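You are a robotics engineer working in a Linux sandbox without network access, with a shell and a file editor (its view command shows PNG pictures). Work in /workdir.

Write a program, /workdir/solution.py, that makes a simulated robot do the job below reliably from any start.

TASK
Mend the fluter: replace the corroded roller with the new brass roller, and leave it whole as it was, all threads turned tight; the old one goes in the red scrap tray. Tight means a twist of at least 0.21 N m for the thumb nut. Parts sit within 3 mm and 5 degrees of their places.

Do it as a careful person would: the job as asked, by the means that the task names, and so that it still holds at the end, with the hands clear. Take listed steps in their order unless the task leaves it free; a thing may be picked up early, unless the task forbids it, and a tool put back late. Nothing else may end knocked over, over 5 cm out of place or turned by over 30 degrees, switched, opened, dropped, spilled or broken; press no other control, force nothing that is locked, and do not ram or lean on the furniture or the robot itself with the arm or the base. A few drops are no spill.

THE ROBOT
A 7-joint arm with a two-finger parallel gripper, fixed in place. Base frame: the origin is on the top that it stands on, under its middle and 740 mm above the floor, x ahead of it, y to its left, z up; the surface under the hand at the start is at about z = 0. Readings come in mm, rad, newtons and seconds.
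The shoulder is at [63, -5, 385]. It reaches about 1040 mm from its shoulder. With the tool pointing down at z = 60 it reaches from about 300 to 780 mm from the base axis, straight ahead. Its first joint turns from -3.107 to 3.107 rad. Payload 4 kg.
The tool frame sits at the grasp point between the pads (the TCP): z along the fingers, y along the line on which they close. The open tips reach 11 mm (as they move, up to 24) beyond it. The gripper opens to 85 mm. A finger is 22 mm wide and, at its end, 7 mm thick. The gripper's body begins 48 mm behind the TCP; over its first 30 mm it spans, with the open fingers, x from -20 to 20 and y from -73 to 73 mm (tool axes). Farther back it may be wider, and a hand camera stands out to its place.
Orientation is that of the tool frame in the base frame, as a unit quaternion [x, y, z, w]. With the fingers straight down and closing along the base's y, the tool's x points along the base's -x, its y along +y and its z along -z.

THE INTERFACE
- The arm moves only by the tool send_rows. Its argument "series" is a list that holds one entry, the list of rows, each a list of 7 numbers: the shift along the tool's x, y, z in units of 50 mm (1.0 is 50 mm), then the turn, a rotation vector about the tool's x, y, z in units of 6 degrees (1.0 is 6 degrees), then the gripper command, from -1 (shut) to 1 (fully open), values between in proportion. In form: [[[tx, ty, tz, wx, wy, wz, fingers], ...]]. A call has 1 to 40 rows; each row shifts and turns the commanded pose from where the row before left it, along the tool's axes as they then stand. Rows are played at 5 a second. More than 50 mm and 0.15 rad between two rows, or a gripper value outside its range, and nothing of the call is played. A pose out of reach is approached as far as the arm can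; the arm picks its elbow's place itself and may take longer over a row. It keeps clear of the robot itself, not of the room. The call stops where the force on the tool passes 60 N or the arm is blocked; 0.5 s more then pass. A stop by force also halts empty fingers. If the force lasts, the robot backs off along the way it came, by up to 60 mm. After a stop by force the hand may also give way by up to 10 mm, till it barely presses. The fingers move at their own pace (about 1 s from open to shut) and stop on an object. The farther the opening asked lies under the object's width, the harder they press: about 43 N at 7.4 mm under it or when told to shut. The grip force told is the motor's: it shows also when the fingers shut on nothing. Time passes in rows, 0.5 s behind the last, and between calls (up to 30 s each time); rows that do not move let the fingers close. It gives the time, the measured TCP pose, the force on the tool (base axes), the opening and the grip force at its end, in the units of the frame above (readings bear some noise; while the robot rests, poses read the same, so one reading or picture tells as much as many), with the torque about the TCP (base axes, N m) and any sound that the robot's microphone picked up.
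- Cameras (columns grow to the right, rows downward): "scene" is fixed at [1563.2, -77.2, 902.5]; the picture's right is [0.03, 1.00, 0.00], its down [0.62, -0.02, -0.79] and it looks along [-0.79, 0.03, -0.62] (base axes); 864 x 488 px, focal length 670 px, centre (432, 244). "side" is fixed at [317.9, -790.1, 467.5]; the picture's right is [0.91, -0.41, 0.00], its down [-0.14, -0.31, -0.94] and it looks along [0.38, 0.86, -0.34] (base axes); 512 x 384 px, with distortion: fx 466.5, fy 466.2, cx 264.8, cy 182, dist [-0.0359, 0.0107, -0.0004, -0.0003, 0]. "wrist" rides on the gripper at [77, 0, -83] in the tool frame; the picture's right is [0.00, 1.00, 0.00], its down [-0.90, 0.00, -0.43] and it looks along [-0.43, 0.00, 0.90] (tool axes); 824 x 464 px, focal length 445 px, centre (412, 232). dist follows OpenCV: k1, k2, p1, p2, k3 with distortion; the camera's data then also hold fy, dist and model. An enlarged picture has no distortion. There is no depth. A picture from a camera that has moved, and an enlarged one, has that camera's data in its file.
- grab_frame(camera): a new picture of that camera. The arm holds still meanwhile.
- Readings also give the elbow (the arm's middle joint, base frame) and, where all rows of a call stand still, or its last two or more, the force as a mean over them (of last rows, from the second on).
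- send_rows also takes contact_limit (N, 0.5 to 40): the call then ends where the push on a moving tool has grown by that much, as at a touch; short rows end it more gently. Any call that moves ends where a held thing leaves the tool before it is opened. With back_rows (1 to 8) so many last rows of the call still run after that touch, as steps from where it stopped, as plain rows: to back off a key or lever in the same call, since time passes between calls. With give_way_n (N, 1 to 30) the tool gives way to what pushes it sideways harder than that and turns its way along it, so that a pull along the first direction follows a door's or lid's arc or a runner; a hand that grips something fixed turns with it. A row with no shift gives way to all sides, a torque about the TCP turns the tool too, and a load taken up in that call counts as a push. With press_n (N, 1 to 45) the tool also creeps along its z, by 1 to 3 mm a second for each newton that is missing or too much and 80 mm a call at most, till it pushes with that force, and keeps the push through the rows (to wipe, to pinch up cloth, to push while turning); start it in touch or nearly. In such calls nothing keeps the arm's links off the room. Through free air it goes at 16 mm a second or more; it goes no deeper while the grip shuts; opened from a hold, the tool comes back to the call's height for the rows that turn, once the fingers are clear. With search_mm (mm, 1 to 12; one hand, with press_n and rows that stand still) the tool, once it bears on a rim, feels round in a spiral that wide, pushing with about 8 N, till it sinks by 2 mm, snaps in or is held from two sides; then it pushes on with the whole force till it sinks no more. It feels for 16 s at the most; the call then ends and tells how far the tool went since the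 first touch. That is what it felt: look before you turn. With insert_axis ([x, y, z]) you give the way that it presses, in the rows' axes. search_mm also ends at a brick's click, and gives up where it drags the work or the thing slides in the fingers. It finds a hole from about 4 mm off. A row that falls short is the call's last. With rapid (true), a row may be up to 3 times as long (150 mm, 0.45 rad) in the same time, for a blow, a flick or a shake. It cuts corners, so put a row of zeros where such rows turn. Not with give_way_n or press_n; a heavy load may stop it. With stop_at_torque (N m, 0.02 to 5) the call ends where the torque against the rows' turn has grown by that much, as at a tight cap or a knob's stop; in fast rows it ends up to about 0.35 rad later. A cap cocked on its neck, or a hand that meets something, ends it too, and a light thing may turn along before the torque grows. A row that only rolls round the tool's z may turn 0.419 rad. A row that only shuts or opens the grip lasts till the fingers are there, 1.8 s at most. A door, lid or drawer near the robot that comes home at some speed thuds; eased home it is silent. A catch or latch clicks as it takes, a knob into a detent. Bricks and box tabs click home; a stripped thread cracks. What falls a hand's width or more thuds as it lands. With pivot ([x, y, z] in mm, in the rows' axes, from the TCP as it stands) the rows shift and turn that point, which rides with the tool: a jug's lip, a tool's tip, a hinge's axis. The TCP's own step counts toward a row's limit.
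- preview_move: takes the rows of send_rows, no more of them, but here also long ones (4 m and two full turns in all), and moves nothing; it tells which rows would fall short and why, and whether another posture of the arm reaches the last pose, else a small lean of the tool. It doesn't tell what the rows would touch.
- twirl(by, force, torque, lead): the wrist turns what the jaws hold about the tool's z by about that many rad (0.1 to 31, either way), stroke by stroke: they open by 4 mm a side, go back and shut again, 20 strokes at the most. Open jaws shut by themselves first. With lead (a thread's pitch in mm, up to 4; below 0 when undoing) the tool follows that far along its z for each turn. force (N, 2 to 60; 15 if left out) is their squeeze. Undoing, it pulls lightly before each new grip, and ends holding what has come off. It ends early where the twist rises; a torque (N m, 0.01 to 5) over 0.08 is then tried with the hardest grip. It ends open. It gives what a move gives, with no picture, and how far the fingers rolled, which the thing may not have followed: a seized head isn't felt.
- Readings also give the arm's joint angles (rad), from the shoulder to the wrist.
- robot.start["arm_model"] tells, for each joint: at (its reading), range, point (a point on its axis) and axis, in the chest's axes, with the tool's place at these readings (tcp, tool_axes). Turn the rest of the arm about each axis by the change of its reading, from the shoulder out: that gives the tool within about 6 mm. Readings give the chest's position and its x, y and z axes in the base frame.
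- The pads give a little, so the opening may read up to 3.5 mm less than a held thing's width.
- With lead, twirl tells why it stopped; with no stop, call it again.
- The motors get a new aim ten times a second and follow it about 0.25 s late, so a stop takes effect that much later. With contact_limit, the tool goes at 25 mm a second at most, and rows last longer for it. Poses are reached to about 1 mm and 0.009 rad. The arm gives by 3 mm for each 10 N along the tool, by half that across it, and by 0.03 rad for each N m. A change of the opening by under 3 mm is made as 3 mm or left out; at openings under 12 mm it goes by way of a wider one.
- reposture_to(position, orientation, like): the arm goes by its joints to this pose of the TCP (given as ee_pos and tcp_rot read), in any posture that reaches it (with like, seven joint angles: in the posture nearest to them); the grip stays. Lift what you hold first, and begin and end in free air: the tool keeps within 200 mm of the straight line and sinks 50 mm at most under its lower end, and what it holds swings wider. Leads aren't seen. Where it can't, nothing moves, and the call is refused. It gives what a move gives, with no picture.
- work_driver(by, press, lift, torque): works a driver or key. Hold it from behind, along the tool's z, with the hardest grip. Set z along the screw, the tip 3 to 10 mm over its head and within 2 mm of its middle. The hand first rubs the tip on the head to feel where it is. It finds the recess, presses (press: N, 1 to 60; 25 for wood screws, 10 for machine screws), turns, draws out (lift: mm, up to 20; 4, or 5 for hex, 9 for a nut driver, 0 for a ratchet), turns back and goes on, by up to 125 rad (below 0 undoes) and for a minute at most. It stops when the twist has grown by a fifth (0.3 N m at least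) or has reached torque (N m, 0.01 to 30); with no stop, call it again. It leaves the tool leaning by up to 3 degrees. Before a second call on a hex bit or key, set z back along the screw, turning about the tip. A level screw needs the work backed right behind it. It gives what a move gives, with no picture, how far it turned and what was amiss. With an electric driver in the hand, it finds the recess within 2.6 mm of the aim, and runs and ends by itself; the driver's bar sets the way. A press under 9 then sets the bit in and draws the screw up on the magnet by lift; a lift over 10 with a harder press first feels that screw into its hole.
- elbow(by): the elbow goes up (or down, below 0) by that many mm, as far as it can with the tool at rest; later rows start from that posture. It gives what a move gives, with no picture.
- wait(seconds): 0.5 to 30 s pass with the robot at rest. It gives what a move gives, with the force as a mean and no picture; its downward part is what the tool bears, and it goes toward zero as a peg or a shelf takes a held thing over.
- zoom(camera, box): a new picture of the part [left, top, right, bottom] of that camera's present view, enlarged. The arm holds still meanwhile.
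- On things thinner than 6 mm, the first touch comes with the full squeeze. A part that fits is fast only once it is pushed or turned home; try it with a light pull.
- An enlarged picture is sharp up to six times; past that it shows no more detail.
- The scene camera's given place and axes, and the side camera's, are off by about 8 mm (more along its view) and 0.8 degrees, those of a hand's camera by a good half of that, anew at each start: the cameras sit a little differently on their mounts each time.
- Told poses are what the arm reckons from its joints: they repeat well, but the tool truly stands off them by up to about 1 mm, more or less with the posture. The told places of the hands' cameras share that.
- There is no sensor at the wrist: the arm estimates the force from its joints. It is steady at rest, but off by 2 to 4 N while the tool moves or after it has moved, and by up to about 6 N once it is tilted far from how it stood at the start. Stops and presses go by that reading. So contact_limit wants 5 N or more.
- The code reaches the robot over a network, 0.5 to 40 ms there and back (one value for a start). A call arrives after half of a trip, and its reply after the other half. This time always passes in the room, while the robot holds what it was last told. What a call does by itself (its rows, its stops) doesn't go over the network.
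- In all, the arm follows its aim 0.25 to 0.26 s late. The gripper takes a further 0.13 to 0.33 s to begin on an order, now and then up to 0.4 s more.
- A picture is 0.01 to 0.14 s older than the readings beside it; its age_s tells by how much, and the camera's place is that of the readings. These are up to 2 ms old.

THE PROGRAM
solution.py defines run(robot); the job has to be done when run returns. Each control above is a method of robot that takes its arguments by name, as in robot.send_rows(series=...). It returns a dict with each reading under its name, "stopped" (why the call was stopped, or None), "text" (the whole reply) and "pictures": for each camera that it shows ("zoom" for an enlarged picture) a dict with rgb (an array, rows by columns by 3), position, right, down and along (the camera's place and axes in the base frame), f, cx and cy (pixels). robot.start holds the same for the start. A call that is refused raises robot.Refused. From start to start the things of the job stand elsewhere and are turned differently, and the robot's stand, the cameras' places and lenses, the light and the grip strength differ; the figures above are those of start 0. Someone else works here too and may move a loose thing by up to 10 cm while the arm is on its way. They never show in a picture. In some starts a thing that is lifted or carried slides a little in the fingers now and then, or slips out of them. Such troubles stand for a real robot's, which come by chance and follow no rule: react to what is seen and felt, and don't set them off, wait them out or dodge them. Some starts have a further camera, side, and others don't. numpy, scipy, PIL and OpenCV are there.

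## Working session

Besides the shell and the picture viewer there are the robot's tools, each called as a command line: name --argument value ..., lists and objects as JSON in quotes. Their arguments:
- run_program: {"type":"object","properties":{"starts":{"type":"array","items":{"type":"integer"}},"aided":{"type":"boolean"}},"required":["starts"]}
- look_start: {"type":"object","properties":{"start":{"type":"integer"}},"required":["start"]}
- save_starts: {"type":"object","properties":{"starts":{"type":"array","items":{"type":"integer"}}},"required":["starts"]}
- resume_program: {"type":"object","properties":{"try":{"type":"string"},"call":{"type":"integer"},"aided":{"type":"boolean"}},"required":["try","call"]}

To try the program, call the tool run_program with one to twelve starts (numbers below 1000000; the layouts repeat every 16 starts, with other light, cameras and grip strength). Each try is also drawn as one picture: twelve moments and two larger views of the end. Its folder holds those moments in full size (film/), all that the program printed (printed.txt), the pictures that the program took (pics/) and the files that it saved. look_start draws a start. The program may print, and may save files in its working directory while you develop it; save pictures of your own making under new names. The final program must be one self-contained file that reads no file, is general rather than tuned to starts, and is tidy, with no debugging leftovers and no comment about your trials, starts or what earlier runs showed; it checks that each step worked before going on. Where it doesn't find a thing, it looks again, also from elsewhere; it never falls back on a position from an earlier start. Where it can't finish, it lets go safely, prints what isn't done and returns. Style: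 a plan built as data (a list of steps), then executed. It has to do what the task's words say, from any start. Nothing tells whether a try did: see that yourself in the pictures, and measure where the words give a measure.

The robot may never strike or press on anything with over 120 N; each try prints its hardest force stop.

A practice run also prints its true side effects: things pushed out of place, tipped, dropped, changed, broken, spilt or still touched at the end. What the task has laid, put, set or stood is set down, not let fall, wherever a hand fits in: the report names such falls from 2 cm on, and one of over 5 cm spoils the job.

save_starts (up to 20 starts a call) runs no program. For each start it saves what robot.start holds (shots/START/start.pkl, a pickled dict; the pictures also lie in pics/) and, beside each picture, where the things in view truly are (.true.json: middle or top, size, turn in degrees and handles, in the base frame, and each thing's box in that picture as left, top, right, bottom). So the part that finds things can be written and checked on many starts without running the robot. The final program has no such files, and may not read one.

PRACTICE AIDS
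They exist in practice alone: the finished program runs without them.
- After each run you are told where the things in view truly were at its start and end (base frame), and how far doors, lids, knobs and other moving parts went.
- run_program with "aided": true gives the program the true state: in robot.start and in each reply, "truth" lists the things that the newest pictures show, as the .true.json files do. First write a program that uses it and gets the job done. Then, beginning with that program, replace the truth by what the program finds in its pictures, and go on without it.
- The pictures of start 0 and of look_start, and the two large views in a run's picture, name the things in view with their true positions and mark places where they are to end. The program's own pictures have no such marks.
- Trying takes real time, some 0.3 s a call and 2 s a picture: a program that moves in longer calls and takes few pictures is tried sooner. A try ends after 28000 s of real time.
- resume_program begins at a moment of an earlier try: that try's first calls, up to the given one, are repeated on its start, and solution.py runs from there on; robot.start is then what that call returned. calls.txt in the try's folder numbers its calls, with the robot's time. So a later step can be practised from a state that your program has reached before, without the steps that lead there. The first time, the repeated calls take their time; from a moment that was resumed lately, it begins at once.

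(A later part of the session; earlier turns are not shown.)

```bash
cd /workdir/dev; cat p4_bench.py
```

```text
# ----------------------------------------------------------------------------------------------
# The bench: what stands where, as far as the cameras have shown it
# ----------------------------------------------------------------------------------------------

CLEARLY_SEEN = 0.68
BARELY_SEEN = 0.5
RELEASE = 7.0
TOPPLED = 0.9

# How far a fit may move a thing along and about its axes.
SEATED, LEVEL, TILTED = (3, 3, 0.2, 0.002, 0.002, 0.05), (3, 3, 3, 0.002, 0.002, 0.05), (3, 3, 3, 0.1, 0.1, 0.05)


def is_red(red, green, blue):
    return (red > 1.35 * green) & (blue > 0.8 * green)


def is_brass(red, green, blue):
    return (red > green) & (blue < 0.55 * green)


def is_verdigris(red, green, blue):
    return green > 1.05 * red


def grips(below, shifts=(0,), lifts=(0,), pitches=(0,)):
    """Poses of the tool on a part whose origin lies so far under it, each with how much it is second best."""
    return [(pose(shift) @ pitched(pitch) @ hand_at(0, 0, below + lift, yaw),
             0.1 * abs(shift) + 0.4 * abs(lift) + 5 * abs(pitch))
            for shift in shifts for lift in lifts for pitch in pitches for yaw in (0, np.pi)]


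def lying(height, roll=0.0, pitch=0.0):
    return grid(z=height, roll=roll, pitch=pitch)[0]


# width: between the fingers; twins: turns that leave the shape as it is; slopes: by how much its x may rise
# more or less; attitudes: how it may lie on a flat top or lean on the frame, and the yaws to be told apart.
Kind = namedtuple("Kind", "solids width grips twins slopes attitudes")
HALF_TURN, FULL_TURN = np.radians(np.arange(0, 180, 5)), np.radians(np.arange(0, 360, 5))
NUT_BELOW, NUT_HEIGHT, NUT_RIM = 12.0, 14.0, 9.0
NUT = Kind(nut_solids(), 29.4, grips(NUT_BELOW, lifts=(0, 4), pitches=span(0.35, 0.35)), grid(yaw=HALF_TURN[::3]), [0],
           [(lying(NUT_HEIGHT), [0]), (lying(0, np.pi), [0]), (lying(14.6, np.pi / 2), FULL_TURN[::3])])
YOKE = Kind(yoke_solids(), 54, grips(8, span(32, 16), (0, 4, 7), span(0.4, 0.4)), grid(), span(0.36, 0.06),
            [(lying(21.5), HALF_TURN), (lying(20.6, 0.49), FULL_TURN), (lying(0, np.pi), HALF_TURN),
             (lying(55, pitch=0.75), FULL_TURN), (lying(27, 1.3), FULL_TURN)])
ROLLER = Kind(roller_solids(), 25.4, grips(13, span(24, 12), (0, 5), span(0.4, 0.4)), grid(roll=span(0.4, 0.1)),
              span(0.36, 0.06), [(lying(13), HALF_TURN), (lying(48, pitch=0.75), FULL_TURN)])
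KNOB_ROLLER = ROLLER._replace(solids=roller_solids(knob=True), attitudes=[
    (lying(15), FULL_TURN), (lying(70, pitch=0.75), FULL_TURN), (lying(48, pitch=-0.75), FULL_TURN)])
TRAY = Kind(tray_solids(), None, [], [], [0], [])

# on: the thing that it belongs to; hover: the height over it at which a part is clear of its rim;
# slack: how far a part may lie from its middle in each direction.
Seat = namedtuple("Seat", "on place hover slack")
YOKE_TOP, NUT_TIGHT, NUT_FREE = 99.0, 113.0, 121.0
SEATS = {
    "knob-side stud": Seat("frame", pose(*STUDS[0], NUT_FREE), 32, (3, 3, 11)),
    "far stud": Seat("frame", pose(*STUDS[1], NUT_FREE), 32, (3, 3, 11)),
    "top of the frame": Seat("frame", pose(0, 0, YOKE_TOP), 34, (3, 3, 3.5)),
    "upper bearings": Seat("frame", pose(0, 0, 72), 45, (3.5, 3, 3.5)),
    "lower bearings": Seat("frame", pose(0, 0, 46), 65, (3.5, 3, 3.5)),
    "scrap tray": Seat("tray", pose(0, 0, 17), 35, (28, 32, 6)),
    "bars": Seat("board", pose(*BARS, 34.5), 25, (20, 12, 5)),
    "spare's cradle": Seat("board", pose(*CRADLES["new"], 33), 28, (9, 4, 4)),
    "left cradle": Seat("board", pose(*CRADLES["left"], 33), 28, (9, 4, 4)),
    "right cradle": Seat("board", pose(*CRADLES["right"], 33), 28, (9, 4, 4)),
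    "knob-side mat": Seat("board", pose(45, 105, MAT + NUT_HEIGHT), 20, (30, 30, 5)),
    "far mat": Seat("board", pose(-45, 105, MAT + NUT_HEIGHT), 20, (30, 30, 5)),
}

# Each part's kind; its seats, from the one at the start to the one where it is laid aside; and which of its
# solids has a telling colour.
PARTS = {
    "knob-side nut": (NUT, ("knob-side stud", "knob-side mat"), None),
    "far nut": (NUT, ("far stud", "far mat"), None),
    "yoke": (YOKE, ("top of the frame", "bars"), None),
    "top roller": (KNOB_ROLLER, ("upper bearings", "left cradle"), (-1, is_red)),
    "corroded roller": (ROLLER, ("lower bearings", "right cradle"), (0, is_verdigris)),
    "brass roller": (ROLLER, ("spare's cradle", "lower bearings", "spare's cradle"), (0, is_brass)),
}

Grasp = namedtuple("Grasp", "cost clash hand in_hand opening")


class Part(Body):
    """A loose thing. It is missed when it has proved not to be at its pose."""

    def __init__(self, name, kind, seats, tint):
        super().__init__(name, kind.solids)
        self.kind, self.seats, self.tint, self.points = kind, seats, tint, self.skin()
        self.seat, self.rest = seats[0], seats[-1]
        self.missed = self.hemmed_in = False


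class Bench:
    def __init__(self, robot, arm):
        self.robot, self.arm = robot, arm
        self.board, self.frame = Body("board", board_solids()), Body("frame", frame_solids())
        self.tray = Part("tray", TRAY, (None,), (0, is_red))
        self.parts = [Part(name, *data) for name, data in PARTS.items()]
        self.bodies = [self.board, self.frame, self.tray] + self.parts
        self.named = {body.name: body for body in self.bodies}
        self.mounts, self.mount_error = [], np.eye(4)
        self.lay_out(np.eye(4))

    def lay_out(self, board):
        """Assumes everything in its seat on a board at that pose."""
        self.board.pose = self.frame.pose = board
        self.tray.pose, self.tray.missed = board @ pose(170, -105, MAT), True
        for part in self.parts:
            part.pose = raised(self.seat_pose(part.seat), (NUT_TIGHT - NUT_FREE) * (part.kind is NUT))

    def seat_pose(self, seat):
        return self.named[SEATS[seat].on].pose @ SEATS[seat].place

    def sits(self, part, seat):
        """Whether the part, as last seen, lies in the seat."""
        ends = [(0, 0, 0)] if part.kind is NUT else [(-45, 0, 0), (45, 0, 0)]
        seen = carry(inverse(self.seat_pose(seat)) @ part.pose, ends)
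        if part.kind is not KNOB_ROLLER:
            seen = seen[np.argsort(seen[:, 0])]
        return not part.held and tilt_of(part.pose) < 0.17 and (np.abs(seen - ends) < SEATS[seat].slack).all()

    def whole(self):
        """The board with the fluter on it as one body."""
        whole = joined("whole", [self.board, self.frame]
                       + [part for part in self.parts if part.seat and SEATS[part.seat].on == "frame"])
        whole.pose = self.board.pose
        return whole

    def known(self):
        return [body for body in self.bodies if not getattr(body, "missed", False)]

    def look(self):
        """A picture of the hand's camera, taken once the arm has come to rest."""
        self.arm.rest()
        picture = self.robot.grab_frame(camera="wrist")["pictures"]["wrist"]
        self.mounts.append(change_from(np.eye(4), inverse(self.arm.pose) @ told_camera(picture)))
        view = View(picture, nudged(np.eye(4), np.median(self.mounts, axis=0)), self.arm.width)
        view.camera = view.told @ self.mount_error
        return view

    # The board and the hand's camera

    def board_guesses(self, camera):
        """Poses of the board that a fixed camera suggests, the likeliest first."""
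        view = View(self.robot.grab_frame(camera=camera)["pictures"][camera])
        spots = spots_round(self.arm.shoulder * (1, 1, 0), 900, 10)
        spots = spots[view.inside(view.project(spots + (0, 0, 75)))]
        red, green, blue = view.colours(view.project(spots + (0, 0, 75))[None])[0].T
        spots = spots[(green > 1.15 * red + 3) & (green > 0.95 * blue)]
        mat, whole = Body("mat", [block(0, 0, 0, MAT, *MAT_SIZE)]), self.whole()
        guesses = []
        for found in sightings(view, mat, spots, np.radians(np.arange(0, 180, 2)), 14, 4):
            for turn in (0, np.pi):
                whole.pose = found @ flat(0, 0, 0, turn) @ pose(0, -MAT_MIDDLE)
                fit([view], {whole: (whole.pose, (30, 30, 15, 0.02, 0.02, 0.1))}, [], (12, 8, 5, 3, 2))
                guesses.append((view.support(whole, []), flat(*whole.pose[:2, 3], 0, yaw_of(whole.pose))))
        return [guess for _, guess in sorted(guesses, key=lambda guess: -guess[0])]

    def survey(self, guess):
        """Measures the board near the guess, and with it how the hand's camera sits on its mount."""
        self.lay_out(guess)
        whole = self.whole()
        self.arm.travel(guess @ hand_at(0, -90, 340, -np.pi / 2), 340)
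        view = self.look()
        locate(view, view.fingers, [], (12, 12, 12, 0, 0, 0), (5, 5, 5, 0.003, 0.003, 0.003))
        mount = inverse(view.tool) @ view.told
        self.mount_error = self.mount_error @ inverse(mount) @ inverse(view.fingers.pose) @ mount
        view.camera, view.fingers.pose = view.told @ self.mount_error, np.eye(4)
        if locate(view, whole, [], (60, 60, 0, 0, 0, 0.08), (10, 10, 3, 0.005, 0.005, 0.03), 4) < 0.6:
            return False
        whole.pose = flat(*whole.pose[:2, 3], 0, yaw_of(whole.pose))
        views = [view]
        along = 0.0 if abs(self.arm.wrist_turn(whole.pose)) < np.pi / 2 else np.pi
        for station, opening in ((hand_at(0, 0, 220, -np.pi / 2), FULL_OPENING), (hand_at(0, 0, 200, along), 44)):
            self.arm.opening = opening
            self.arm.move(whole.pose @ station)
            views.append(self.look())
        self.mount_error = fit(views, {whole: (whole.pose, (5, 5, 0.1, 1e-4, 1e-4, 0.02))}, [],
                               (10, 7, 5, 3, 2.5, 2), self.mount_error, fingers=True)
        if np.mean([view.support(whole, []) for view in views]) < CLEARLY_SEEN:
            return False
        self.lay_out(flat(*whole.pose[:2, 3], 0, yaw_of(whole.pose)))
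        self.spot(self.tray, views[1::-1])
        return True

    # Loose things

    def follow_frame(self, view):
        """The frame has a little play between its stops, and takes what sits in it along."""
        before = self.frame.pose
        if len(view.outline(self.frame, self.known())[0]) > 60:
            fit([view], {self.frame: (before, (0.4, 0.4, 0.05, 3e-4, 3e-4, 0.004))}, self.known(), (4, 2.5, 2))
        for part in self.parts:
            if not part.held and part.seat and SEATS[part.seat].on == "frame":
                part.pose = self.frame.pose @ inverse(before) @ part.pose

    def evidence(self, thing, view):
        """How well the view shows the thing's edges at its pose, halved where the colour is not the thing's."""
        others = [body for body in self.known() if body is not thing]
        support = view.support(thing, others)
        if thing.tint is None:
            return support
        solid, has_colour = thing.solids[thing.tint[0]], thing.tint[1]
        points = carry(thing.pose, solid.centre + solid.half * grid(span(0.8, 0.1), span(0.7, 0.14))[:, :3, 3])
        points = points[view.unhidden(points, others)]
        if len(points) < 30:
            return support
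        share = has_colour(*view.colours(view.project(points)[None])[0].T).mean()
        return support * np.interp(share, (0.03, 0.12), (0.5, 1))

    def settle(self, thing, view):
        """Fits a thing that lies near its pose. Returns the evidence for it."""
        if tilt_of(thing.pose) > TOPPLED:
            fit([view], {thing: (thing.pose, (1, 1, 1, 0.03, 0.03, 0.03))}, self.known())
        else:
            locate(view, thing, self.known(), (10, 10, 0, 0, 0, 0.0 if thing.kind is NUT else 0.1), SEATED)
        return self.evidence(thing, view)

    def overlaps(self, thing):
        """Whether the thing's pose is taken by another part."""
        return any(length(other.pose[:3, 3] - thing.pose[:3, 3]) < 14 for other in self.parts
                   if other is not thing and not other.held and not other.missed)

    def guesses(self, thing, views):
        """Poses of a thing that may lie anywhere in the last view: on the table, on the frame or in between."""
        middle = np.append(carry(views[-1].tool, (-50, 0, 0))[:2], MAT)
        spots = spots_round(middle, 330 if thing is self.tray else 200, 5)
        if thing is self.tray:
            spots = spots[is_red(*views[-1].colours(views[-1].project(spots + (0, 0, 13))[None])[0].T)]
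            return sightings(views[-1], thing, spots, HALF_TURN, 5, 6)
        x, y, _ = carry(inverse(self.board.pose), spots).T
        by_frame = spots[(np.abs(x) < 140) & (np.abs(y) < 90)]
        over_frame = spots[(np.abs(x) < 110) & (np.abs(y) < 55)]
        anywhere = np.vstack([spots[y < 215], over_frame + (0, 0, 40), over_frame + (0, 0, 80)])
        return [triangulate(views, thing, sighting, np.arange(0, 110, 3) + lie[2, 3] - sighting[2, 3], thing.kind.slopes)
                for lie, yaws in thing.kind.attitudes
                for sighting in sightings(views[-1], thing, by_frame if lie[2, 3] > 25 else anywhere, yaws, 5, 8, lie)]

    def weigh(self, thing, views, guess, spread):
        """Fits the thing to the views from the guess. Returns the evidence, in full only from two views."""
        thing.pose = guess
        fit(views, {thing: (guess, spread)}, self.known())
        exposures = np.array([view.exposure(thing, self.known()) for view in views])
        evidence = exposures @ [self.evidence(thing, view) for view in views] / max(exposures.sum(), 1.3)
        return evidence * (not self.overlaps(thing)), thing.pose

    def fallen_poses(self, part, views):
        """Poses of a part that may lie any way up, with the evidence for each."""
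        before, others = part.pose, [body for body in self.known() if body is not part]
        relief = Relief(self.board.pose, [body for body in others if not body.held], carry(self.board.pose, (0, 300, 0)))
        novel = [view.beside(others) for view in views]
        results = [self.weigh_fallen(part, views, relief, guess) for guess in self.guesses(part, novel) + [before]]
        scores, places = map(np.array, zip(*results))
        for place in peaks(places, scores, np.zeros((1, 3)), 15, 3):
            if part.kind is NUT:
                middle = pose(z=-NUT_HEIGHT / 2)
                turns = [turn @ pose(turn=turn_of(lie)) for lie, yaws in NUT.attitudes for turn in grid(yaw=yaws)]
                starts = pose(*(place @ middle)[:3, 3]) @ turns @ inverse(middle)
            else:
                starts = place @ grid(roll=span(0.3, 0.3) if part.kind is YOKE else 0, pitch=span(0.24, 0.12),
                                      yaw=span(0.08, 0.08))
            results += [self.weigh_fallen(part, views, relief, guess)
                        for guess in best_shifted(novel, part, others, starts, 4)]
        return results

    def weigh_fallen(self, part, views, relief, guess):
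        """The same for a part that may lie tilted, though lying level is the likelier."""
        evidence, found = self.weigh(part, views, guess, TILTED)
        results = [(evidence - 0.04, found)]
        if evidence > BARELY_SEEN and abs(found[2, 2]) > 0.95:
            level = flat(*found[:3, 3], yaw_of(found)) @ (FINGERS_DOWN if found[2, 2] < 0 else np.eye(4))
            results.append(self.weigh(part, views, level, LEVEL))
        return max(((evidence - self.unlikeliness(part, relief, found), found) for evidence, found in results),
                   key=lambda result: result[0])

    def unlikeliness(self, part, relief, place):
        """A part neither hangs in the air nor sinks into other things; this also tells which way up a nut lies."""
        depths, points = relief.depths(part.points, place), carry(place, part.points)
        sunk = np.median(depths[points[:, 2] < points[:, 2].min() + 1]) * (part.kind is NUT)
        inside = np.any([body.contains(points, -3.5) for body in self.known() if body is not part], axis=0)
        return 0.04 * (np.clip(-depths.max() - 2, 0, 6) + np.clip(sunk - 1.5, 0, 4)) + inside.mean()

    def spot(self, thing, views):
        """Searches the views for a thing that is not where it was. Returns the evidence for the likeliest pose."""
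        before = thing.pose
        if thing is self.tray:
            results, places = [], self.guesses(thing, views) + [before]
        else:
            results, places = self.fallen_poses(thing, views), map(self.seat_pose, thing.seats)
        results += [self.weigh(thing, views, place, SEATED) for place in places]
        evidence, found = max(results, key=lambda result: result[0])
        if thing.kind is not KNOB_ROLLER and found[:3, 0] @ before[:3, 0] < 0:
            found = found @ flat(0, 0, 0, np.pi)
        thing.missed = evidence < BARELY_SEEN
        thing.pose = before if thing.missed else found
        return evidence

    def lookouts(self, thing):
        """Poses from which the thing's surroundings are seen from several sides, and then the whole board."""
        for along, across, yaw in ((-70, -70, -np.pi / 2), (70, -70, -np.pi / 2), (0, 0, 0), (0, 0, np.pi)):
            x, y, _ = carry(inverse(self.board.pose), thing.pose[:3, 3])
            yield self.board.pose @ hand_at(x + along, min(y + across, 110), 260, yaw)
        for x in (300, 150, 0, -150, -300):
            yield self.board.pose @ hand_at(x, -90, 300, -np.pi / 2)

    def measure_held(self, part, view):
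        """Fits the part in the fingers, where it may have slid. Returns the support."""
        view, expected = view.halved(), part.pose
        fit([view], {part: (expected, (0.6, 0.3, 0.3, 0.003, 0.005, 0.003))}, [], (3, 2.5, 2))
        best, found = view.support(part, []), part.pose
        for reach, step in (((9, 0, 9, 0, 0.25, 0), 1.5), ((30, 0, 18, 0, 0.7, 0), 2.0)):
            support = locate(view, part, [], reach, (2, 0.5, 2, 0.003, 0.04, 0.003), step)
            if support > best + 0.12:
                best, found = support, part.pose
            part.pose = found
            if best > CLEARLY_SEEN:
                break
        return best

    # Room for the hand

    def relief(self, part):
        """The relief of everything but the part."""
        points = carry(self.board.pose if part.held else part.pose, part.points)
        others = [body for body in self.known() if body is not part and not body.held]
        return Relief(self.board.pose, others, points[np.argmax(points @ self.board.pose[:3, 1])])

    def awkwardness(self, relief, hand, openings):
        """What speaks against having the hand there, and how deep it would be in other things."""
        clash = max(relief.depths(hand_undersides(opening), hand).max() for opening in openings)
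        return 3 * max(clash + 1, 0) + self.arm.strain(hand) + 4 * length(hand[:2, 2]), clash

    def grasp(self, part, place, relief):
        """The best way to take the part at that place."""
        choices, width = [], part.kind.width
        for twin in place @ part.kind.twins:
            for grip, penalty in part.kind.grips:
                for room, tightness in ((14, 0), (7, 2)):
                    cost, clash = self.awkwardness(relief, twin @ grip, (width, width + room))
                    choices.append(Grasp(cost + penalty + tightness, clash, twin @ grip, inverse(grip), width + room))
        return min(choices, key=lambda choice: choice.cost)

    def release(self, part, seat):
        """The tool's pose that brings the held part into the seat."""
        shifts = grid(span(10, 10), span(10, 5), yaw=(0, np.pi)) if SEATS[seat].on == "tray" else grid()
        relief, openings = self.relief(part), (part.kind.width, part.kind.width + RELEASE)
        choices = [(self.seat_pose(seat) @ shift @ twin @ inverse(part.pose), 0.05 * length(shift[:3, 3]) - shift[0, 0])
                   for shift in shifts for twin in part.kind.twins]
        return min(choices, key=lambda choice: self.awkwardness(relief, choice[0], openings)[0] + choice[1])[0]

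    def way_out(self, part):
        """The level direction in which the part is best drawn clear of what hems it in."""
        relief, choices = self.relief(part), []
        for heading in yaw_of(part.pose) + np.arange(8) * np.pi / 4:
            way = np.array([np.cos(heading), np.sin(heading), 0])
            scrape = 0.0
            for distance in (13, 26, 39):
                place = pose(*distance * way) @ part.pose
                scrape = max(scrape, *(relief.depths(part.points, pose(*-back * way) @ place).max() for back in (0, 6)))
                choices.append((self.grasp(part, place, relief).cost + 5 * scrape + 0.1 * distance, way))
        return min(choices, key=lambda choice: choice[0])[1]

    def turnover(self, nut):
        """A grasp and a release that turn a toppled nut upright, or from upside down onto its rim."""
        relief, tilt, headings = self.relief(nut), tilt_of(nut.pose), FULL_TURN[::6]
        left, width, middle = np.pi / 2 * (tilt > 2.1), NUT.width, pose(z=-NUT_RIM / 2)
        starts = [flat(*(nut.pose @ middle)[:3, 3], heading) @ pitched(tilt)
                  for heading in (headings if tilt > 2.9 else [np.arctan2(nut.pose[1, 2], nut.pose[0, 2])])]
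        ends = []
        for end in self.board.pose @ grid(span(90, 45), 105, MAT + (14.6 if left else 9.5), 0, left, headings):
            again = [raised(end @ pitched(-left / 2) @ hand_at(0, 0, 17, yaw), 10) for yaw in (0, np.pi)]
            crowded = relief.depths(spots_round((0, 0, 0), 30, 5), flat(*end[:2, 3], MAT + 2)).max() > 0
            ends.append((end, 50 * crowded + min(self.awkwardness(relief, hand, [width])[0] for hand in again)))
        choices = []
        for lean, yaw, aside, depth in product(span(0.17, 0.17), (0, np.pi), span(7.5, 3.75), (2.5, 4.5)):
            grip = pitched(lean - (tilt + left) / 2) @ hand_at(0, 0, tip_reach(width) - depth, yaw) @ pose(aside)
            takes = [Grasp(*self.awkwardness(relief, start @ grip, (width, width + 14)), start @ grip,
                           inverse(middle @ grip), width + 14) for start in starts]
            puts = [(self.awkwardness(relief, end @ grip, [width])[0] + later, end @ grip) for end, later in ends]
            grasp, (cost, release) = min(takes, key=lambda take: take[0]), min(puts, key=lambda put: put[0])
            choices.append((grasp.cost + cost + 0.15 * abs(aside) - 0.3 * depth, grasp, release))
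        return min(choices, key=lambda choice: choice[0])[1:]
```

```bash
cd /workdir/dev; cat p5_job.py
```

```text
# ----------------------------------------------------------------------------------------------
# The steps
# ----------------------------------------------------------------------------------------------

THREAD_PITCH = 1.25
STROKE = 5.0
STROKE_RISE = THREAD_PITCH * STROKE / (2 * np.pi)
TIGHTENING_TORQUE = 0.33
NUT_OPENING = 42.0
HOVER = 60.0
ATTEMPTS = 8


class Job:
    """Each step starts from what it finds, so that it can be tried again after a mishap."""

    def __init__(self, robot):
        self.robot = robot
        self.arm = Arm(robot)
        self.bench = Bench(robot, self.arm)

    @property
    def held(self):
        return next((part for part in self.bench.parts if part.held), None)

    # Finding

    def grasp(self, part):
        return self.bench.grasp(part, part.pose, self.bench.relief(part))

    def inspect(self, thing):
        """Looks at the thing from close above its pose. Returns how well it shows there."""
        if thing is self.bench.tray:
            along = 0.0 if abs(wrap(yaw_of(self.arm.aim) - yaw_of(thing.pose))) < np.pi / 2 else np.pi
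            beside = self.bench.board.pose[:3, 1] * 95
            self.arm.travel(pose(*beside) @ thing.pose @ hand_at(0, 0, 175, along) @ pose(30))
        elif tilt_of(thing.pose) > TOPPLED:
            self.arm.opening = FULL_OPENING
            self.arm.travel(hand_at(*thing.pose[:2, 3], TRAVEL_HEIGHT, self.arm.bearing(thing.pose)))
        else:
            grasp = self.grasp(thing)
            self.arm.opening = grasp.opening
            self.arm.travel(raised(grasp.hand @ pose(z=-HOVER), max(grasp.clash - 20, 0)))
        view, before = self.bench.look(), thing.pose
        self.bench.follow_frame(view)
        evidence = self.bench.settle(thing, view)
        if evidence < BARELY_SEEN:
            thing.pose = before
        return evidence

    def search(self, thing):
        """Looks for the thing from one lookout after another, till two views agree. Returns the evidence."""
        if self.held is None:
            self.arm.opening = FULL_OPENING
        views, evidence = [], 0.0
        for lookout in self.bench.lookouts(thing):
            self.arm.travel(self.arm.unwrung(self.arm.within_reach(lookout)))
            views.append(self.bench.look())
            if len(views) > 1:
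                evidence = self.bench.spot(thing, views[-4:])
            if evidence > CLEARLY_SEEN:
                break
        return evidence

    def find(self, thing):
        """Measures the thing's pose, searching where it is not at its last one."""
        if thing.missed or self.inspect(thing) < CLEARLY_SEEN:
            sighted = self.search(thing)
            if thing.missed or sighted + self.inspect(thing) < CLEARLY_SEEN + BARELY_SEEN + 0.05:
                thing.missed = True
                raise Trouble("the %s is not to be seen" % thing.name)
        if thing.seat and not self.bench.sits(thing, thing.seat):
            thing.seat = None

    # Taking

    def draw_clear(self, part):
        """Rolls or slides the part a little away from what hems it in, with the shut finger tips on its top."""
        way, relief = self.bench.way_out(part), self.bench.relief(part)
        rolling = way - part.pose[:3, 0] * (way @ part.pose[:3, 0]) if part.kind.slopes is ROLLER.slopes else 0 * way
        top = carry(part.pose, part.solids[0].centre) + (0, 0, part.solids[0].half[2] + tip_reach(0)) - 5 * rolling
        start = min((hand_at(*top, np.arctan2(way[1], way[0]) + turn) for turn in (0, np.pi)),
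                    key=lambda hand: self.bench.awkwardness(relief, hand, [0])[0])
        self.arm.opening = 0.0
        self.arm.travel(raised(start, 45))
        self.arm.feel(raised(start, -8), 3.0, limit=5.0)
        self.arm.play(self.arm.line(pose(*13 * (way + rolling) * (1, 1, 0)) @ self.arm.aim, 3.0), False, press_n=7.0)
        self.arm.adopt(self.arm.reading)
        self.arm.move(raised(self.arm.aim, 20), 5.0)
        part.pose, part.hemmed_in = pose(*13 * way) @ part.pose, False

    def reach_for(self, part, grasp):
        """Brings the open fingers round the part."""
        self.arm.opening = grasp.opening
        self.arm.travel(grasp.hand @ pose(z=-35))
        if self.arm.feel(grasp.hand, 4.0, free=True) and self.arm.pose[2, 3] > grasp.hand[2, 3] + 2.5:
            part.missed = part.hemmed_in = True
            self.arm.fail(grasp.hand, "the fingers met something on their way to the %s" % part.name)

    def close_on(self, part, opening=0.0):
        self.arm.grip(opening)
        if not self.is_gripped(part):
            part.missed = True
            raise Trouble("the %s is not between the fingers" % part.name)

    def is_gripped(self, part):
        return abs(self.arm.width - part.kind.width) < 3 and self.arm.reading["gripper_force"] > 8

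    def check_grip(self, part):
        if not self.is_gripped(part):
            raise Trouble("the %s slipped out of the fingers" % part.name)

    def lift(self, part, grasp):
        """Draws the gripped part out of its seat, gently at first."""
        part.held, part.hemmed_in, part.pose = True, False, grasp.in_hand
        self.arm.move(raised(self.arm.aim, 20), 4.0, free=False)
        self.arm.rise(max(self.arm.aim[2, 3] + 12, TRAVEL_HEIGHT), 12.0)
        self.check_grip(part)

    def pick_up(self, part, grasp):
        self.reach_for(part, grasp)
        self.close_on(part)
        self.lift(part, grasp)

    def turn_over(self, nut, grasp, release):
        self.pick_up(nut, grasp)
        self.arm.travel(raised(release, 20))
        self.arm.feel(raised(release, -3), 1.5, limit=5.0)
        self.let_go(nut, None)

    def take(self, part):
        """Picks the part up; one that has fallen badly is first drawn clear or turned upright."""
        draws = 0
        for _ in range(8):
            if part.kind is YOKE and part.pose[2, 2] < -0.5:
                raise Trouble("the yoke lies upside down")
            toppled = part.kind is NUT and tilt_of(part.pose) > TOPPLED
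            grasp, release = self.bench.turnover(part) if toppled else (self.grasp(part), None)
            if part.seat is None and (part.hemmed_in or grasp.clash > 0.5) and draws < 3:
                draws += 1
                self.draw_clear(part)
            elif toppled:
                self.turn_over(part, grasp, release)
            else:
                return self.pick_up(part, grasp)
            self.find(part)
        raise Trouble("the fingers do not get round the %s" % part.name)

    # Putting

    def lower(self, part, seat):
        """Lowers the held part into the seat. Returns whether it went all the way down."""
        hover = SEATS[seat].hover
        if SEATS[seat].on == "tray":
            self.find(self.bench.tray)
        self.arm.travel(raised(self.bench.release(part, seat), hover))
        view = self.bench.look()
        self.check_grip(part)
        if self.bench.measure_held(part, view) < BARELY_SEEN and seat != part.rest:
            raise Trouble("the %s lies askew in the fingers" % part.name)
        if SEATS[seat].on == "frame":
            self.bench.follow_frame(view)
        goal = self.bench.release(part, seat)
        tolerance = 2.3 if part.kind is NUT else 4.0
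        self.arm.descend(raised(goal, hover - 5))
        for x, y in ((0, 0), (1.2, 0), (-1.2, 0), (0, 1.2), (0, -1.2), (2.4, 0), (-2.4, 0)):
            shifted = goal @ pose(x, y)
            if x or y:
                self.arm.move(raised(shifted, self.arm.aim[2, 3] + 2 - shifted[2, 3]), 2.0, free=False)
            self.arm.feel(raised(shifted, -4), 1.5)
            if self.arm.pose[2, 3] - goal[2, 3] < tolerance:
                return True
        return False

    def let_go(self, part, seat):
        """Opens the fingers and draws them back; with no seat, the part is to be looked for where it was left."""
        self.arm.grip(part.kind.width + RELEASE)
        left = self.arm.pose @ part.pose
        part.held, part.missed, part.seat = False, seat is None, seat
        part.pose = left if seat is None else self.bench.seat_pose(seat)
        part.pose[:2, 3] = left[:2, 3]
        self.arm.move(self.arm.within_reach(self.arm.aim @ pose(z=-30)), 10.0)

    def put(self, part, seat):
        for _ in range(2):
            if self.lower(part, seat):
                return self.let_go(part, seat)
            self.arm.rise(TRAVEL_HEIGHT, 10.0)
        raise Trouble("the %s does not go into the %s" % (part.name, seat))

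    def lay_aside(self, part):
        """Sets the part down at its rest; where it cannot be fitted in there, just as it hangs in the fingers."""
        try:
            if self.lower(part, part.rest):
                return self.let_go(part, part.rest)
        except Trouble:
            self.check_grip(part)
            above = self.arm.aim.copy()
            above[:3, 3] = *self.bench.seat_pose(part.rest)[:2, 3], TRAVEL_HEIGHT
            self.arm.travel(above)
            self.arm.feel(raised(self.arm.aim, -TRAVEL_HEIGHT), 4.0)
        self.let_go(part, None)

    def recover(self):
        """Leaves the hand empty and clear of the work."""
        self.arm.rest()
        part = self.held
        if part is not None and self.is_gripped(part):
            self.lay_aside(part)
        elif part is not None:
            part.held, part.missed, part.pose = False, True, self.arm.pose @ part.pose
        self.arm.grip(min(self.arm.width + RELEASE, FULL_OPENING))
        self.arm.move(self.arm.within_reach(self.arm.aim @ pose(z=-20)), 10.0)
        self.arm.rise(TRAVEL_HEIGHT, 10.0)

    # Threads

    def wind(self, to):
        """Turns the hand round its axis, so that the wrist has room for a stroke."""
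        self.arm.roll(self.arm.wrist_turn() - to)

    def comes_off(self):
        """Tries the gripped nut with a light pull."""
        start, height = self.arm.aim, self.arm.pose[2, 3]
        self.arm.move(raised(start, 3), 1.0, free=False)
        if self.arm.pose[2, 3] - height > 2:
            return True
        self.arm.move(start, 1.5, free=False)
        return False

    def keep_level(self, nut):
        rise = nut.pose[2, 3] + NUT_BELOW - self.arm.aim[2, 3]
        if abs(rise) > 0.7:
            self.arm.move(raised(self.arm.aim, rise), free=False)

    def run_down(self, nut):
        """Turns the nut down in long strokes, till it is near the yoke or binds."""
        turned = True
        while turned and nut.pose[2, 3] > NUT_TIGHT + 1.5:
            self.wind(STROKE / 2)
            self.close_on(nut, NUT.width - 3.4)
            turned = self.arm.roll(STROKE, STROKE_RISE + 0.3, stop_at_torque=0.36)
            nut.pose = raised(nut.pose, -STROKE_RISE)
            self.arm.grip(NUT_OPENING)
            self.keep_level(nut)

    def twist_home(self):
        """Turns on till the twist rises. Returns whether it has reached the tightening torque."""
        for _ in range(4):
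            self.arm.adopt(self.robot.twirl(by=15, force=15, lead=THREAD_PITCH, torque=TIGHTENING_TORQUE))
            stopped, self.arm.opening = self.arm.reading["stopped"], NUT_OPENING
            self.arm.rest()
            if "rose to the torque" in (stopped or ""):
                return True
            if self.arm.pose[2, 3] < NUT_TIGHT + NUT_BELOW - 3:
                break
        return False

    def touch_top(self, nut):
        """The height of the nut's upper face, as the shut finger tips feel it."""
        self.arm.grip(0.0)
        self.arm.feel(raised(self.arm.aim, NUT_TIGHT - 4 + tip_reach(0) - self.arm.aim[2, 3]), 1.5, limit=5.0)
        height = self.arm.pose[2, 3] - tip_reach(0)
        self.arm.move(raised(self.arm.aim, 15), 5.0)
        return height

    # Steps of the plan

    def survey(self):
        self.arm.opening = FULL_OPENING
        self.arm.rise(340)
        for camera in [name for name in ("scene", "side") if name in self.robot.start["pictures"]]:
            if any(self.bench.survey(guess) for guess in self.bench.board_guesses(camera)[:3]):
                return
        raise Trouble("the fluter is not to be seen")

    def move(self, name, seat):
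        part = self.bench.named[name]
        for _ in range(3):
            if not part.held:
                self.find(part)
                if part.seat == seat or (part.hemmed_in and self.bench.sits(part, seat)):
                    part.seat = seat
                    return
                self.take(part)
            self.put(part, seat)
        raise Trouble("the %s does not stay in the %s" % (name, seat))

    def unscrew(self, name):
        nut = self.bench.named[name]
        self.find(nut)
        if nut.seat is None or SEATS[nut.seat].on != "frame":
            return
        grasp = self.grasp(nut)
        self.reach_for(nut, grasp)
        for _ in range(14):
            self.wind(-STROKE / 2)
            self.close_on(nut)
            self.arm.roll(-STROKE, -STROKE_RISE)
            nut.pose = raised(nut.pose, min(STROKE_RISE, NUT_FREE - nut.pose[2, 3]))
            if nut.pose[2, 3] > NUT_FREE - 0.5 and self.comes_off():
                return self.lift(nut, grasp)
            self.arm.grip(NUT_OPENING)
            self.keep_level(nut)
        raise Trouble("the %s does not come off" % name)

    def tighten(self, name, stud):
        """Screws the nut home; one that does not come tight on the yoke is taken off for a new start."""
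        nut = self.bench.named[name]
        if nut.missed or nut.seat != stud:
            self.move(name, stud)
        self.reach_for(nut, self.grasp(nut))
        self.run_down(nut)
        tight = self.twist_home()
        self.arm.move(raised(self.arm.aim, 30), 10.0)
        nut.pose = raised(nut.pose, self.touch_top(nut) - nut.pose[2, 3])
        self.find(nut)
        if nut.seat != stud or not tight or nut.pose[2, 3] > NUT_TIGHT + 2.5:
            self.unscrew(name)
            raise Trouble("the %s does not come tight" % name)

    def confirm(self, name, seat):
        """Looks afresh at the part and at what it lies in, and puts it back if they have come apart."""
        self.find(self.bench.named[SEATS[seat].on])
        self.move(name, seat)

    def withdraw(self):
        self.arm.travel(self.bench.board.pose @ hand_at(0, -90, 340, -np.pi / 2), 340)

    def attempt(self, action, *things):
        """Does one step, recovering from mishaps. Returns None, or what kept it from being done."""
        trouble, self.arm.failed_poses = None, []
        for _ in range(ATTEMPTS):
            try:
                if trouble is not None:
                    self.recover()
                action(self, *things)
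                return None
            except (Trouble, self.robot.Refused) as mishap:
                trouble = mishap
        return trouble


# ----------------------------------------------------------------------------------------------
# The plan
# ----------------------------------------------------------------------------------------------

PLAN = [
    (Job.survey,),
    (Job.unscrew, "knob-side nut"),
    (Job.move, "knob-side nut", "knob-side mat"),
    (Job.unscrew, "far nut"),
    (Job.move, "far nut", "far mat"),
    (Job.move, "yoke", "bars"),
    (Job.move, "top roller", "left cradle"),
    (Job.move, "corroded roller", "scrap tray"),
    (Job.move, "brass roller", "lower bearings"),
    (Job.move, "top roller", "upper bearings"),
    (Job.move, "yoke", "top of the frame"),
    (Job.move, "knob-side nut", "knob-side stud"),
    (Job.tighten, "knob-side nut", "knob-side stud"),
    (Job.move, "far nut", "far stud"),
    (Job.tighten, "far nut", "far stud"),
    (Job.confirm, "corroded roller", "scrap tray"),
    (Job.withdraw,),
]


def run(robot):
    job = Job(robot)
    for number, step in enumerate(PLAN):
        trouble = job.attempt(*step)
        if trouble is not None:
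            job.attempt(Job.recover)
            print("Stopped: %s. Not done:" % trouble)
            for action, *things in PLAN[number:]:
                print("  %s %s" % (action.__name__, ": ".join(things)))
            return
    print("The fluter is mended, and the corroded roller lies in the scrap tray.")
```

```bash
cd /workdir/dev; cat hooks.py build.py x_drop.py bench.py rs.py lib.py ld.py lg.sh; ls ../runs | tail -30
```

```text
# ---------------- development hooks (not part of the final program) ----------------
import pickle, time, traceback
_D = dict(job=None, n=0, truth=None, calls=0)
_TN = {'yoke': 'green yoke', 'top roller': 'top roller', 'corroded roller': 'corroded roller', 'brass roller': 'new brass roller',
       'tray': 'red scrap tray', 'frame': 'fluter frame', 'knob-side nut': 'thumb nut', 'far nut': 'thumb nut'}
_OFF = {'yoke': (0, 0, -10.75), 'top roller': (9.5, 0, 0), 'tray': (0, 0, 13), 'frame': (0, 0, 60), 'knob-side nut': (0, 0, -7), 'far nut': (0, 0, -7)}
def _r(v, d=1): return [round(float(x), d) for x in v]
def _log(*x):
    with open('log.txt', 'a') as f: print('%4d %6.1f' % (_D['calls'], _D['job'].arm.reading['clock']), *x, file=f)
def _loc(m):
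    m = inverse(_D['job'].bench.board.pose) @ m
    return _r([*m[:3, 3], np.degrees(yaw_of(m)), np.degrees(np.arcsin(np.clip(m[2, 0], -1, 1)))])
def _err(b):
    j = _D['job']; p = j.arm.pose @ b.pose if b.held else b.pose
    ts = [t for t in (_D['truth'] or []) if t['name'] == _TN[b.name] and 'centre' in t]
    if not ts: return ''
    c = carry(p, _OFF.get(b.name, (0, 0, 0)))
    t = min(ts, key=lambda t: length(c - t['centre']))
    e = j.bench.board.pose[:3, :3].T @ (c - t['centre'])
    return 'ERR %s yaw %.1f tilt %s' % (_r(e), np.degrees(wrap(2 * (yaw_of(p) - np.radians(t['yaw']))) / 2), t.get('tilt'))
class _Spy:
    def __init__(s, robot): s._r = robot; s.start = robot.start; s.Refused = robot.Refused
    def __getattr__(s, name):
        f = getattr(s._r, name)
        def g(**k):
            try: r = f(**k)
            except s.Refused as e:
                _log('   REFUSED', name, str(e)[:300]); raise
            _D['calls'] += 1
            if 'joint angles' in r:
                a = np.array(r['joint angles']); _D['lo'] = np.minimum(_D.get('lo', a), a); _D['hi'] = np.maximum(_D.get('hi', a), a)
            if r.get('pictures') and 'truth' in r: _D['truth'] = r['truth']
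            if name == 'twirl': _log('   twirl', r['text'][r['text'].find('fingers rolled'):].replace('\n', ' | ')[:200], r['ee_pos'])
            elif name == 'reposture_to': _log('   REPOSTURE', _D.get('joints'), '->', r['joint angles'], r['stopped'])
            elif r.get('stopped') and 'changed by as much' not in r['stopped']: _log('   STOP', r['stopped'][:140], r['ft_force'])
            elif 'out of reach' in r['text']: _log('   REACH', [l for l in r['text'].split('\n') if 'out of reach' in l])
            _D['joints'] = r.get('joint angles', _D.get('joints'))
            if 'sound' in r['text']: _log('   SOUND', [l for l in r['text'].split('\n') if 'sound' in l])
            return r
        return g
def _wrap(cls, name, after=None, before=None):
    f = getattr(cls, name)
    def g(self, *a, **k):
        if before: before(self, *a, **k)
        try: r = f(self, *a, **k)
        except Trouble as e:
            if not getattr(e, 'told', 0): _log('!! TROUBLE in', name, e, _loc(_D['job'].arm.pose), _D['job'].arm.width); e.told = 1
            raise
        if after: after(self, r, *a, **k)
        return r
    g.__name__ = name; setattr(cls, name, g)
def _state():
    j = _D['job']; b = j.bench
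    return dict(bodies={x.name: {k: v for k, v in x.__dict__.items() if k in ('pose', 'held', 'seat', 'missed', 'hemmed_in')} for x in b.bodies}, mounts=list(b.mounts), mount_error=b.mount_error,
                aim=j.arm.aim, opening=j.arm.opening, doubt=j.arm.doubt, tool=j.arm.pose, width=j.arm.width, truth=_D['truth'], step=_D.get('step'))
_STATES = {}
def _save():
    _STATES[_D['calls']] = copy.deepcopy(_state()); pickle.dump(_STATES, open('states.pkl', 'wb'))
_wrap(Bench, 'look', lambda s, r: _save())
_wrap(Bench, 'survey', lambda s, r, g: _log('survey', r, _r([*s.board.pose[:2, 3], np.degrees(yaw_of(s.board.pose))]), 'E', _r(change_from(np.eye(4), s.mount_error) * [1, 1, 1, 1e3, 1e3, 1e3]), _err(s.frame)))
_wrap(Bench, 'spot', lambda s, r, t, *a: _log('  spot', t.name, len(a[0]), '%.2f' % r, _loc(t.pose), 'up %.2f' % t.pose[2, 2], _err(t)))
_wrap(Job, 'inspect', lambda s, r, t: _log('  inspect', t.name, '%.2f' % r, _loc(t.pose), _err(t), '| F', _loc(s.bench.frame.pose)[:4], _err(s.bench.frame)[:30]))
_wrap(Bench, 'measure_held', lambda s, r, p, v: _log('  held', p.name, '%.2f' % r, _r([*p.pose[:3, 3], np.degrees(np.arcsin(p.pose[2, 0]))]), _err(p)))
_wrap(Arm, 'feel', lambda s, r, *a, **k: _log('    feel', r, _loc(s.pose), 'goal z %.1f' % a[0][2, 3], s.reading['ft_force']))
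_wrap(Job, 'close_on', lambda s, r, p, *a: _log('    grip', s.arm.width, s.arm.reading['gripper_force'], _loc(s.arm.pose)) if p.kind is not NUT or p.seat is None or SEATS[p.seat].on != 'frame' else 0)
_wrap(Job, 'comes_off', lambda s, r: _log('    comes_off', r, _loc(s.arm.pose)))
_wrap(Job, 'lower', lambda s, r, p, seat: _log('  lower', p.name, seat, r, '| F', _loc(s.bench.frame.pose)[:4], _err(s.bench.frame)[:30]))
_wrap(Job, 'draw_clear', lambda s, r, p: _log('  draw_clear', p.name, _loc(p.pose), _loc(s.arm.pose)))
_wrap(Job, 'reach_for', before=lambda s, p, g: _log('    grasp cost %.1f clash %.1f' % g[:2], _r([*g.in_hand[:3, 3], np.degrees(np.arcsin(g.in_hand[2, 0]))]), 'open', g.opening, 'lean %.0f' % np.degrees(np.pi - tilt_of(g.hand))))
_wrap(Job, 'turn_over', lambda s, r, p, g, rel: _log('  turn_over', _loc(rel), _loc(p.pose), 'up %.2f' % p.pose[2, 2], _r(s.arm.reading['joint angles'], 2)))
_wrap(Job, 'touch_top', lambda s, r, p: _log('  touch_top %.1f' % r, s.arm.reading['ft_force']))
for _n in ('find', 'lift', 'put', 'take', 'recover'): _wrap(Job, _n)
_init = Job.__init__
def _job_init(self, robot):
    _init(self, robot); _D['job'] = self
    if RESUME:
        st = pickle.loads(RESUME); _D['calls'] = RESUME_CALL
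        for n, d in st['bodies'].items(): self.bench.named[n].__dict__.update(d)
        self.bench.mounts, self.bench.mount_error = st['mounts'], st['mount_error']
        self.arm.aim, self.arm.opening, self.arm.doubt = st['aim'], st['opening'], st['doubt']
        del PLAN[:st['step']]; _D['step'] = st['step'] - 1
Job.__init__ = _job_init
_attempt = Job.attempt
def _job_attempt(self, action, *things):
    _D['step'] = _D.get('step', -1) + 1
    _log('STEP', _D['step'], action.__name__, *things, _r(self.arm.reading['joint angles'], 1)); _save()
    r = _attempt(self, action, *things)
    if r is not None: _log('!! FAILED', r)
    return r
Job.attempt = _job_attempt
_run = run
def run(robot):
    _D['truth'] = robot.start.get('truth')
    try: _run(_Spy(robot))
    except Exception: _log('!! CRASH', traceback.format_exc()); raise
    _log('END', _r(_D['lo'], 2), _r(_D['hi'], 2))
import glob,sys,pickle,os
d=os.path.dirname(os.path.abspath(__file__))
s='\n'.join(open(f).read().strip('\n')+'\n\n' for f in sorted(glob.glob(d+'/p[0-9]_*.py'))).rstrip('\n')+'\n'
a=sys.argv[1:]
if a[:1]!=['final']:
    if len(a)>=2 and a[0]!='-':
        st=pickle.load(open(f'{d}/../runs/{a[0]}/states.pkl','rb'))[int(a[1])]
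        s+=f'RESUME={pickle.dumps(st)!r}\nRESUME_CALL={a[1]}\n'
    else: s+='RESUME=None\n'
    s+=open(d+'/hooks.py').read()
    if len(a)>=3: s+=open(a[2]).read()
compile(s,'solution.py','exec')
open(d+'/../solution.py','w').write(s); print(len(s.split('\n')),'lines')

# deliberate drops: once in each carrying step, at a random point of the way
_DR = dict(step=None, left=None, rng=None, open_from=None)
_play = Arm.play
def _drop_play(self, poses, free=True, **options):
    j = _D['job']; part = j.held if j else None
    if _DR['rng'] is None: _DR['rng'] = np.random.default_rng(int(abs(sum(self.robot.start['pictures']['wrist']['rgb'].sum(axis=(0, 1))))) + SEED)
    if part is not None and _DR['step'] != _D['step'] and not (_D['step'] in (2, 4)) :
        _DR['step'] = _D['step']
        total = {1: 260, 3: 260, 11: 270, 13: 270, 5: 420, 10: 420, 6: 440, 9: 440, 7: 520, 8: 440}.get(_D['step'], 0)
        _DR['left'] = _DR['rng'].uniform(15, total) if total and _DR['rng'].uniform() < CHANCE else None
    if part is None or _DR['left'] is None: return _play(self, poses, free, **options)
    way = np.cumsum(length(np.diff([p[:3, 3] for p in [self.aim] + poses], axis=0)))
    if way[-1] < _DR['left']:
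        _DR['left'] -= way[-1]; return _play(self, poses, free, **options)
    k = int(np.searchsorted(way, _DR['left'])); _DR['left'] = None
    path = [self.aim] + poses[:k + 2]
    rows = [self.row(a, b) for a, b in zip(path, path[1:])]
    for r in rows[k:]: r[6] = min(1.0, 2 * (part.kind.width + 22) / 85 - 1)
    rows += [[0, 0, 0, 0, 0, 0, rows[-1][6]]] * 2
    self.robot.send_rows(series=[rows[:40]])
    self.adopt(self.robot.send_rows(series=[[[0, 0, 0, 0, 0, 0, rows[-1][6]]]]))
    self.opening = part.kind.width + 22
    _log('!! DROP', part.name, _loc(path[k + 1]))
    raise Trouble("dropped")
Arm.play = _drop_play
SEED = 1
CHANCE = 0.6
# offline benchmark of the search for fallen parts
from rs import *
import re,time
def events(runs):
    for run in runs:
        f=f'/workdir/runs/{run}/log.txt'
        if not os.path.exists(f): continue
        grabs=[int(l.split()[0]) for l in open(f'/workdir/runs/{run}/calls.txt') if 'grab_frame' in l]
        cur=None
        for l in open(f):
            m=re.match(r'\s*(\d+)\s+\S+\s+spot (.*?) (\d) \d\.\d\d',l)
            if not m or m[2]=='tray': continue
            c,n=int(m[1]),int(m[3])
            if c not in grabs: continue
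            if n==2:
                if cur: yield cur
                cur=(run,m[2],[grabs[grabs.index(c)-1],c])
            elif cur: cur[2].append(c)
        if cur: yield cur
def judge(st,part):
    ts=[t for t in st['truth'] or [] if t['name']==TN[part.name] and 'centre' in t]
    if not ts: return None,'unseen'
    c=carry(part.pose,OFF.get(part.name,(0,0,0))); t=min(ts,key=lambda t:length(c-t['centre']))
    e=length(c-t['centre']); tilt=np.degrees(tilt_of(part.pose))
    ok=e<5 and (abs(tilt-t.get('tilt',0))<12 or 'roller' in part.name)
    return ok,'err %.1f tilt %.0f/%.0f at %s'%(e,tilt,t.get('tilt',0),np.round(carry(inverse(st['bodies']['board']['pose']),t['centre'])))
def play(ev,verbose=False):
    run,name,calls=ev; S=states(run); views=[]; out=[]; t0=time.time()
    j,_,st=restore(run,calls[0],S); part=j.bench.named[name]
    for c in calls:
        _,v,st=restore(run,c,S); views.append(v)
        if len(views)>1:
            e=j.bench.spot(part,views[-4:]); ok,txt=judge(st,part); out.append('%.2f%s'%(e,'+' if ok else '-'))
            if e>CLEARLY_SEEN: break
    return '%s %s %-16s %s/%d %s %s %.0fs'%('ok  ' if ok else 'FAIL',run,name,calls[0],len(calls),' '.join(out),txt,time.time()-t0)
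if __name__=='__main__':
    from multiprocessing import Pool
    cv2.setNumThreads(1)
    runs=sorted(r for r in os.listdir('/workdir/runs') if re.search(sys.argv[1],r))
    evs=[e for e in events(runs) if len(sys.argv)<3 or re.search(sys.argv[2],'%s %s'%(e[1],e[2][0]))]
    with Pool(2) as p:
        for r in p.imap(play,evs): print(r,flush=True)
# replay saved states offline
from lib import *
import pickle,json,types
class FakeRobot:
    class Refused(Exception): pass
    def __init__(s): s.start=pickle.load(open('/workdir/shots/0/start.pkl','rb'))
def states(run): return pickle.load(open(f'/workdir/runs/{run}/states.pkl','rb'))
def picture(run,call):
    calls=[int(l.split()[0]) for l in open(f'/workdir/runs/{run}/calls.txt') if 'grab_frame' in l]
    fs=sorted((f for f in glob.glob(f'/workdir/runs/{run}/pics/*.json') if 'true' not in f and not os.path.basename(f).startswith('000')),key=lambda f:int(os.path.basename(f).split('_')[0]))
    if call not in calls: raise IndexError
    f=fs[calls.index(call)-len(calls)]; p=json.load(open(f))
    p['rgb']=cv2.imread(f[:-4]+'png')[...,::-1]; return p
def restore(run,call,S=None):
    st=(S or states(run))[call]; j=Job(FakeRobot()); b=j.bench
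    for n,d in st['bodies'].items(): b.named[n].__dict__.update(copy.deepcopy(d))
    b.mounts,b.mount_error=st['mounts'],st['mount_error']; j.arm.aim=st['aim']
    j.arm.reading=dict(j.arm.reading,ee_pos=st['tool'][:3,3],tcp_rot=Rotation.from_matrix(st['tool'][:3,:3]).as_quat(),width=st['width'])
    try:
        v=View(picture(run,call),nudged(np.eye(4),np.median(b.mounts,axis=0)),st['width']); v.camera=v.told@b.mount_error
    except IndexError: v=None
    return j,v,st
TN={'yoke':'green yoke','top roller':'top roller','corroded roller':'corroded roller','brass roller':'new brass roller','tray':'red scrap tray','frame':'fluter frame','knob-side nut':'thumb nut','far nut':'thumb nut'}
OFF={'yoke':(0,0,-10.75),'top roller':(9.5,0,0),'tray':(0,0,13),'frame':(0,0,60),'knob-side nut':(0,0,-7),'far nut':(0,0,-7)}
def true_pose(st,b):
    ts=[t for t in st['truth'] or [] if t['name']==TN[b.name] and 'centre' in t]
    if not ts: return None
    p=st['tool']@b.pose if b.held else b.pose
    t=min(ts,key=lambda t:length(p[:3,3]-t['centre']))
    return flat(*t['centre'],np.radians(t['yaw']))@pose(*-np.array(OFF.get(b.name,(0,0,0))))
import sys,os,glob
_d=os.path.dirname(os.path.abspath(__file__))
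for _f in sorted(glob.glob(_d+'/p[0-9]_*.py')): exec(compile(open(_f).read(),_f,'exec'))
from ld import ld,sheet
np.set_printoptions(suppress=True,linewidth=170,precision=2)
def draw(view,bodies,others,sc=1,reach=2):
    im=cv2.resize(np.clip(view.image,0,255).astype(np.uint8),None,fx=sc,fy=sc,interpolation=cv2.INTER_CUBIC)
    for b in bodies:
        _,_,px,n=view.outline(b,others); o,s=view.edges_near(px,n,reach)
        for p,oo,ss in zip(px,o,s):
            c=(0,255,255) if ss>0 and abs(oo)<1.5 else (255,0,255)
            cv2.circle(im,tuple(int(round(x)) for x in ((p+0.5)*sc-0.5)*16),16,c,-1,cv2.LINE_AA,4)
    return im
import pickle, cv2, glob, numpy as np, sys
def ld(f):
    d=pickle.load(open(f,'rb')); p=d['pic']
    if p['rgb'].ndim<3: p['rgb']=cv2.imdecode(p['rgb'],1)
    return d
def sheet(ims,out='/tmp/m.png',cols=2,sc=1.0,names=None):
    ims=[cv2.resize(i,None,fx=sc,fy=sc,interpolation=cv2.INTER_AREA if sc<=1 else cv2.INTER_CUBIC) for i in ims]
    h=max(i.shape[0] for i in ims);w=max(i.shape[1] for i in ims); rows=(len(ims)+cols-1)//cols
    M=np.zeros((rows*h,cols*w,3),np.uint8)
    for k,i in enumerate(ims):
        y,x=k//cols*h,k%cols*w; M[y:y+i.shape[0],x:x+i.shape[1]]=i[...,::-1]
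        if names: cv2.putText(M,names[k],(x+3,y+12),0,0.45,(255,255,0),1)
    cv2.imwrite(out,M)
if __name__=='__main__':
    fs=sys.argv[3:]; sheet([ld(f)['pic']['rgb'] for f in fs],cols=int(sys.argv[1]),sc=float(sys.argv[2]),names=[f[-34:-4] for f in fs])
#!/bin/bash
# short log of a run
grep -E "${2:-STEP|DROP|spot|TROUBLE|draw_clear|STOP|REACH|REFUSED|REPOSTURE|turn_over|touch_top|FAILED|CRASH|held|lower}" /workdir/runs/$1/log.txt | sed -e 's/| F .*//' -e 's/ in lower dropped.*//' -e 's/, /,/g' | grep -v '!! TROUBLE$' | tr -s ' ' | cut -c1-150
014_start13
014_start2
014_start3
014_start4
014_start5
014_start6
014_start7
014_start8
014_start9
015_start2
016_start2
017_start2
018_start2
019_start2
020_start0
020_start1
020_start10
020_start14
020_start15
020_start20
020_start3
020_start9
021_start14
021_start17
021_start18
021_start23
021_start24
021_start26
021_start3
021_start9
```

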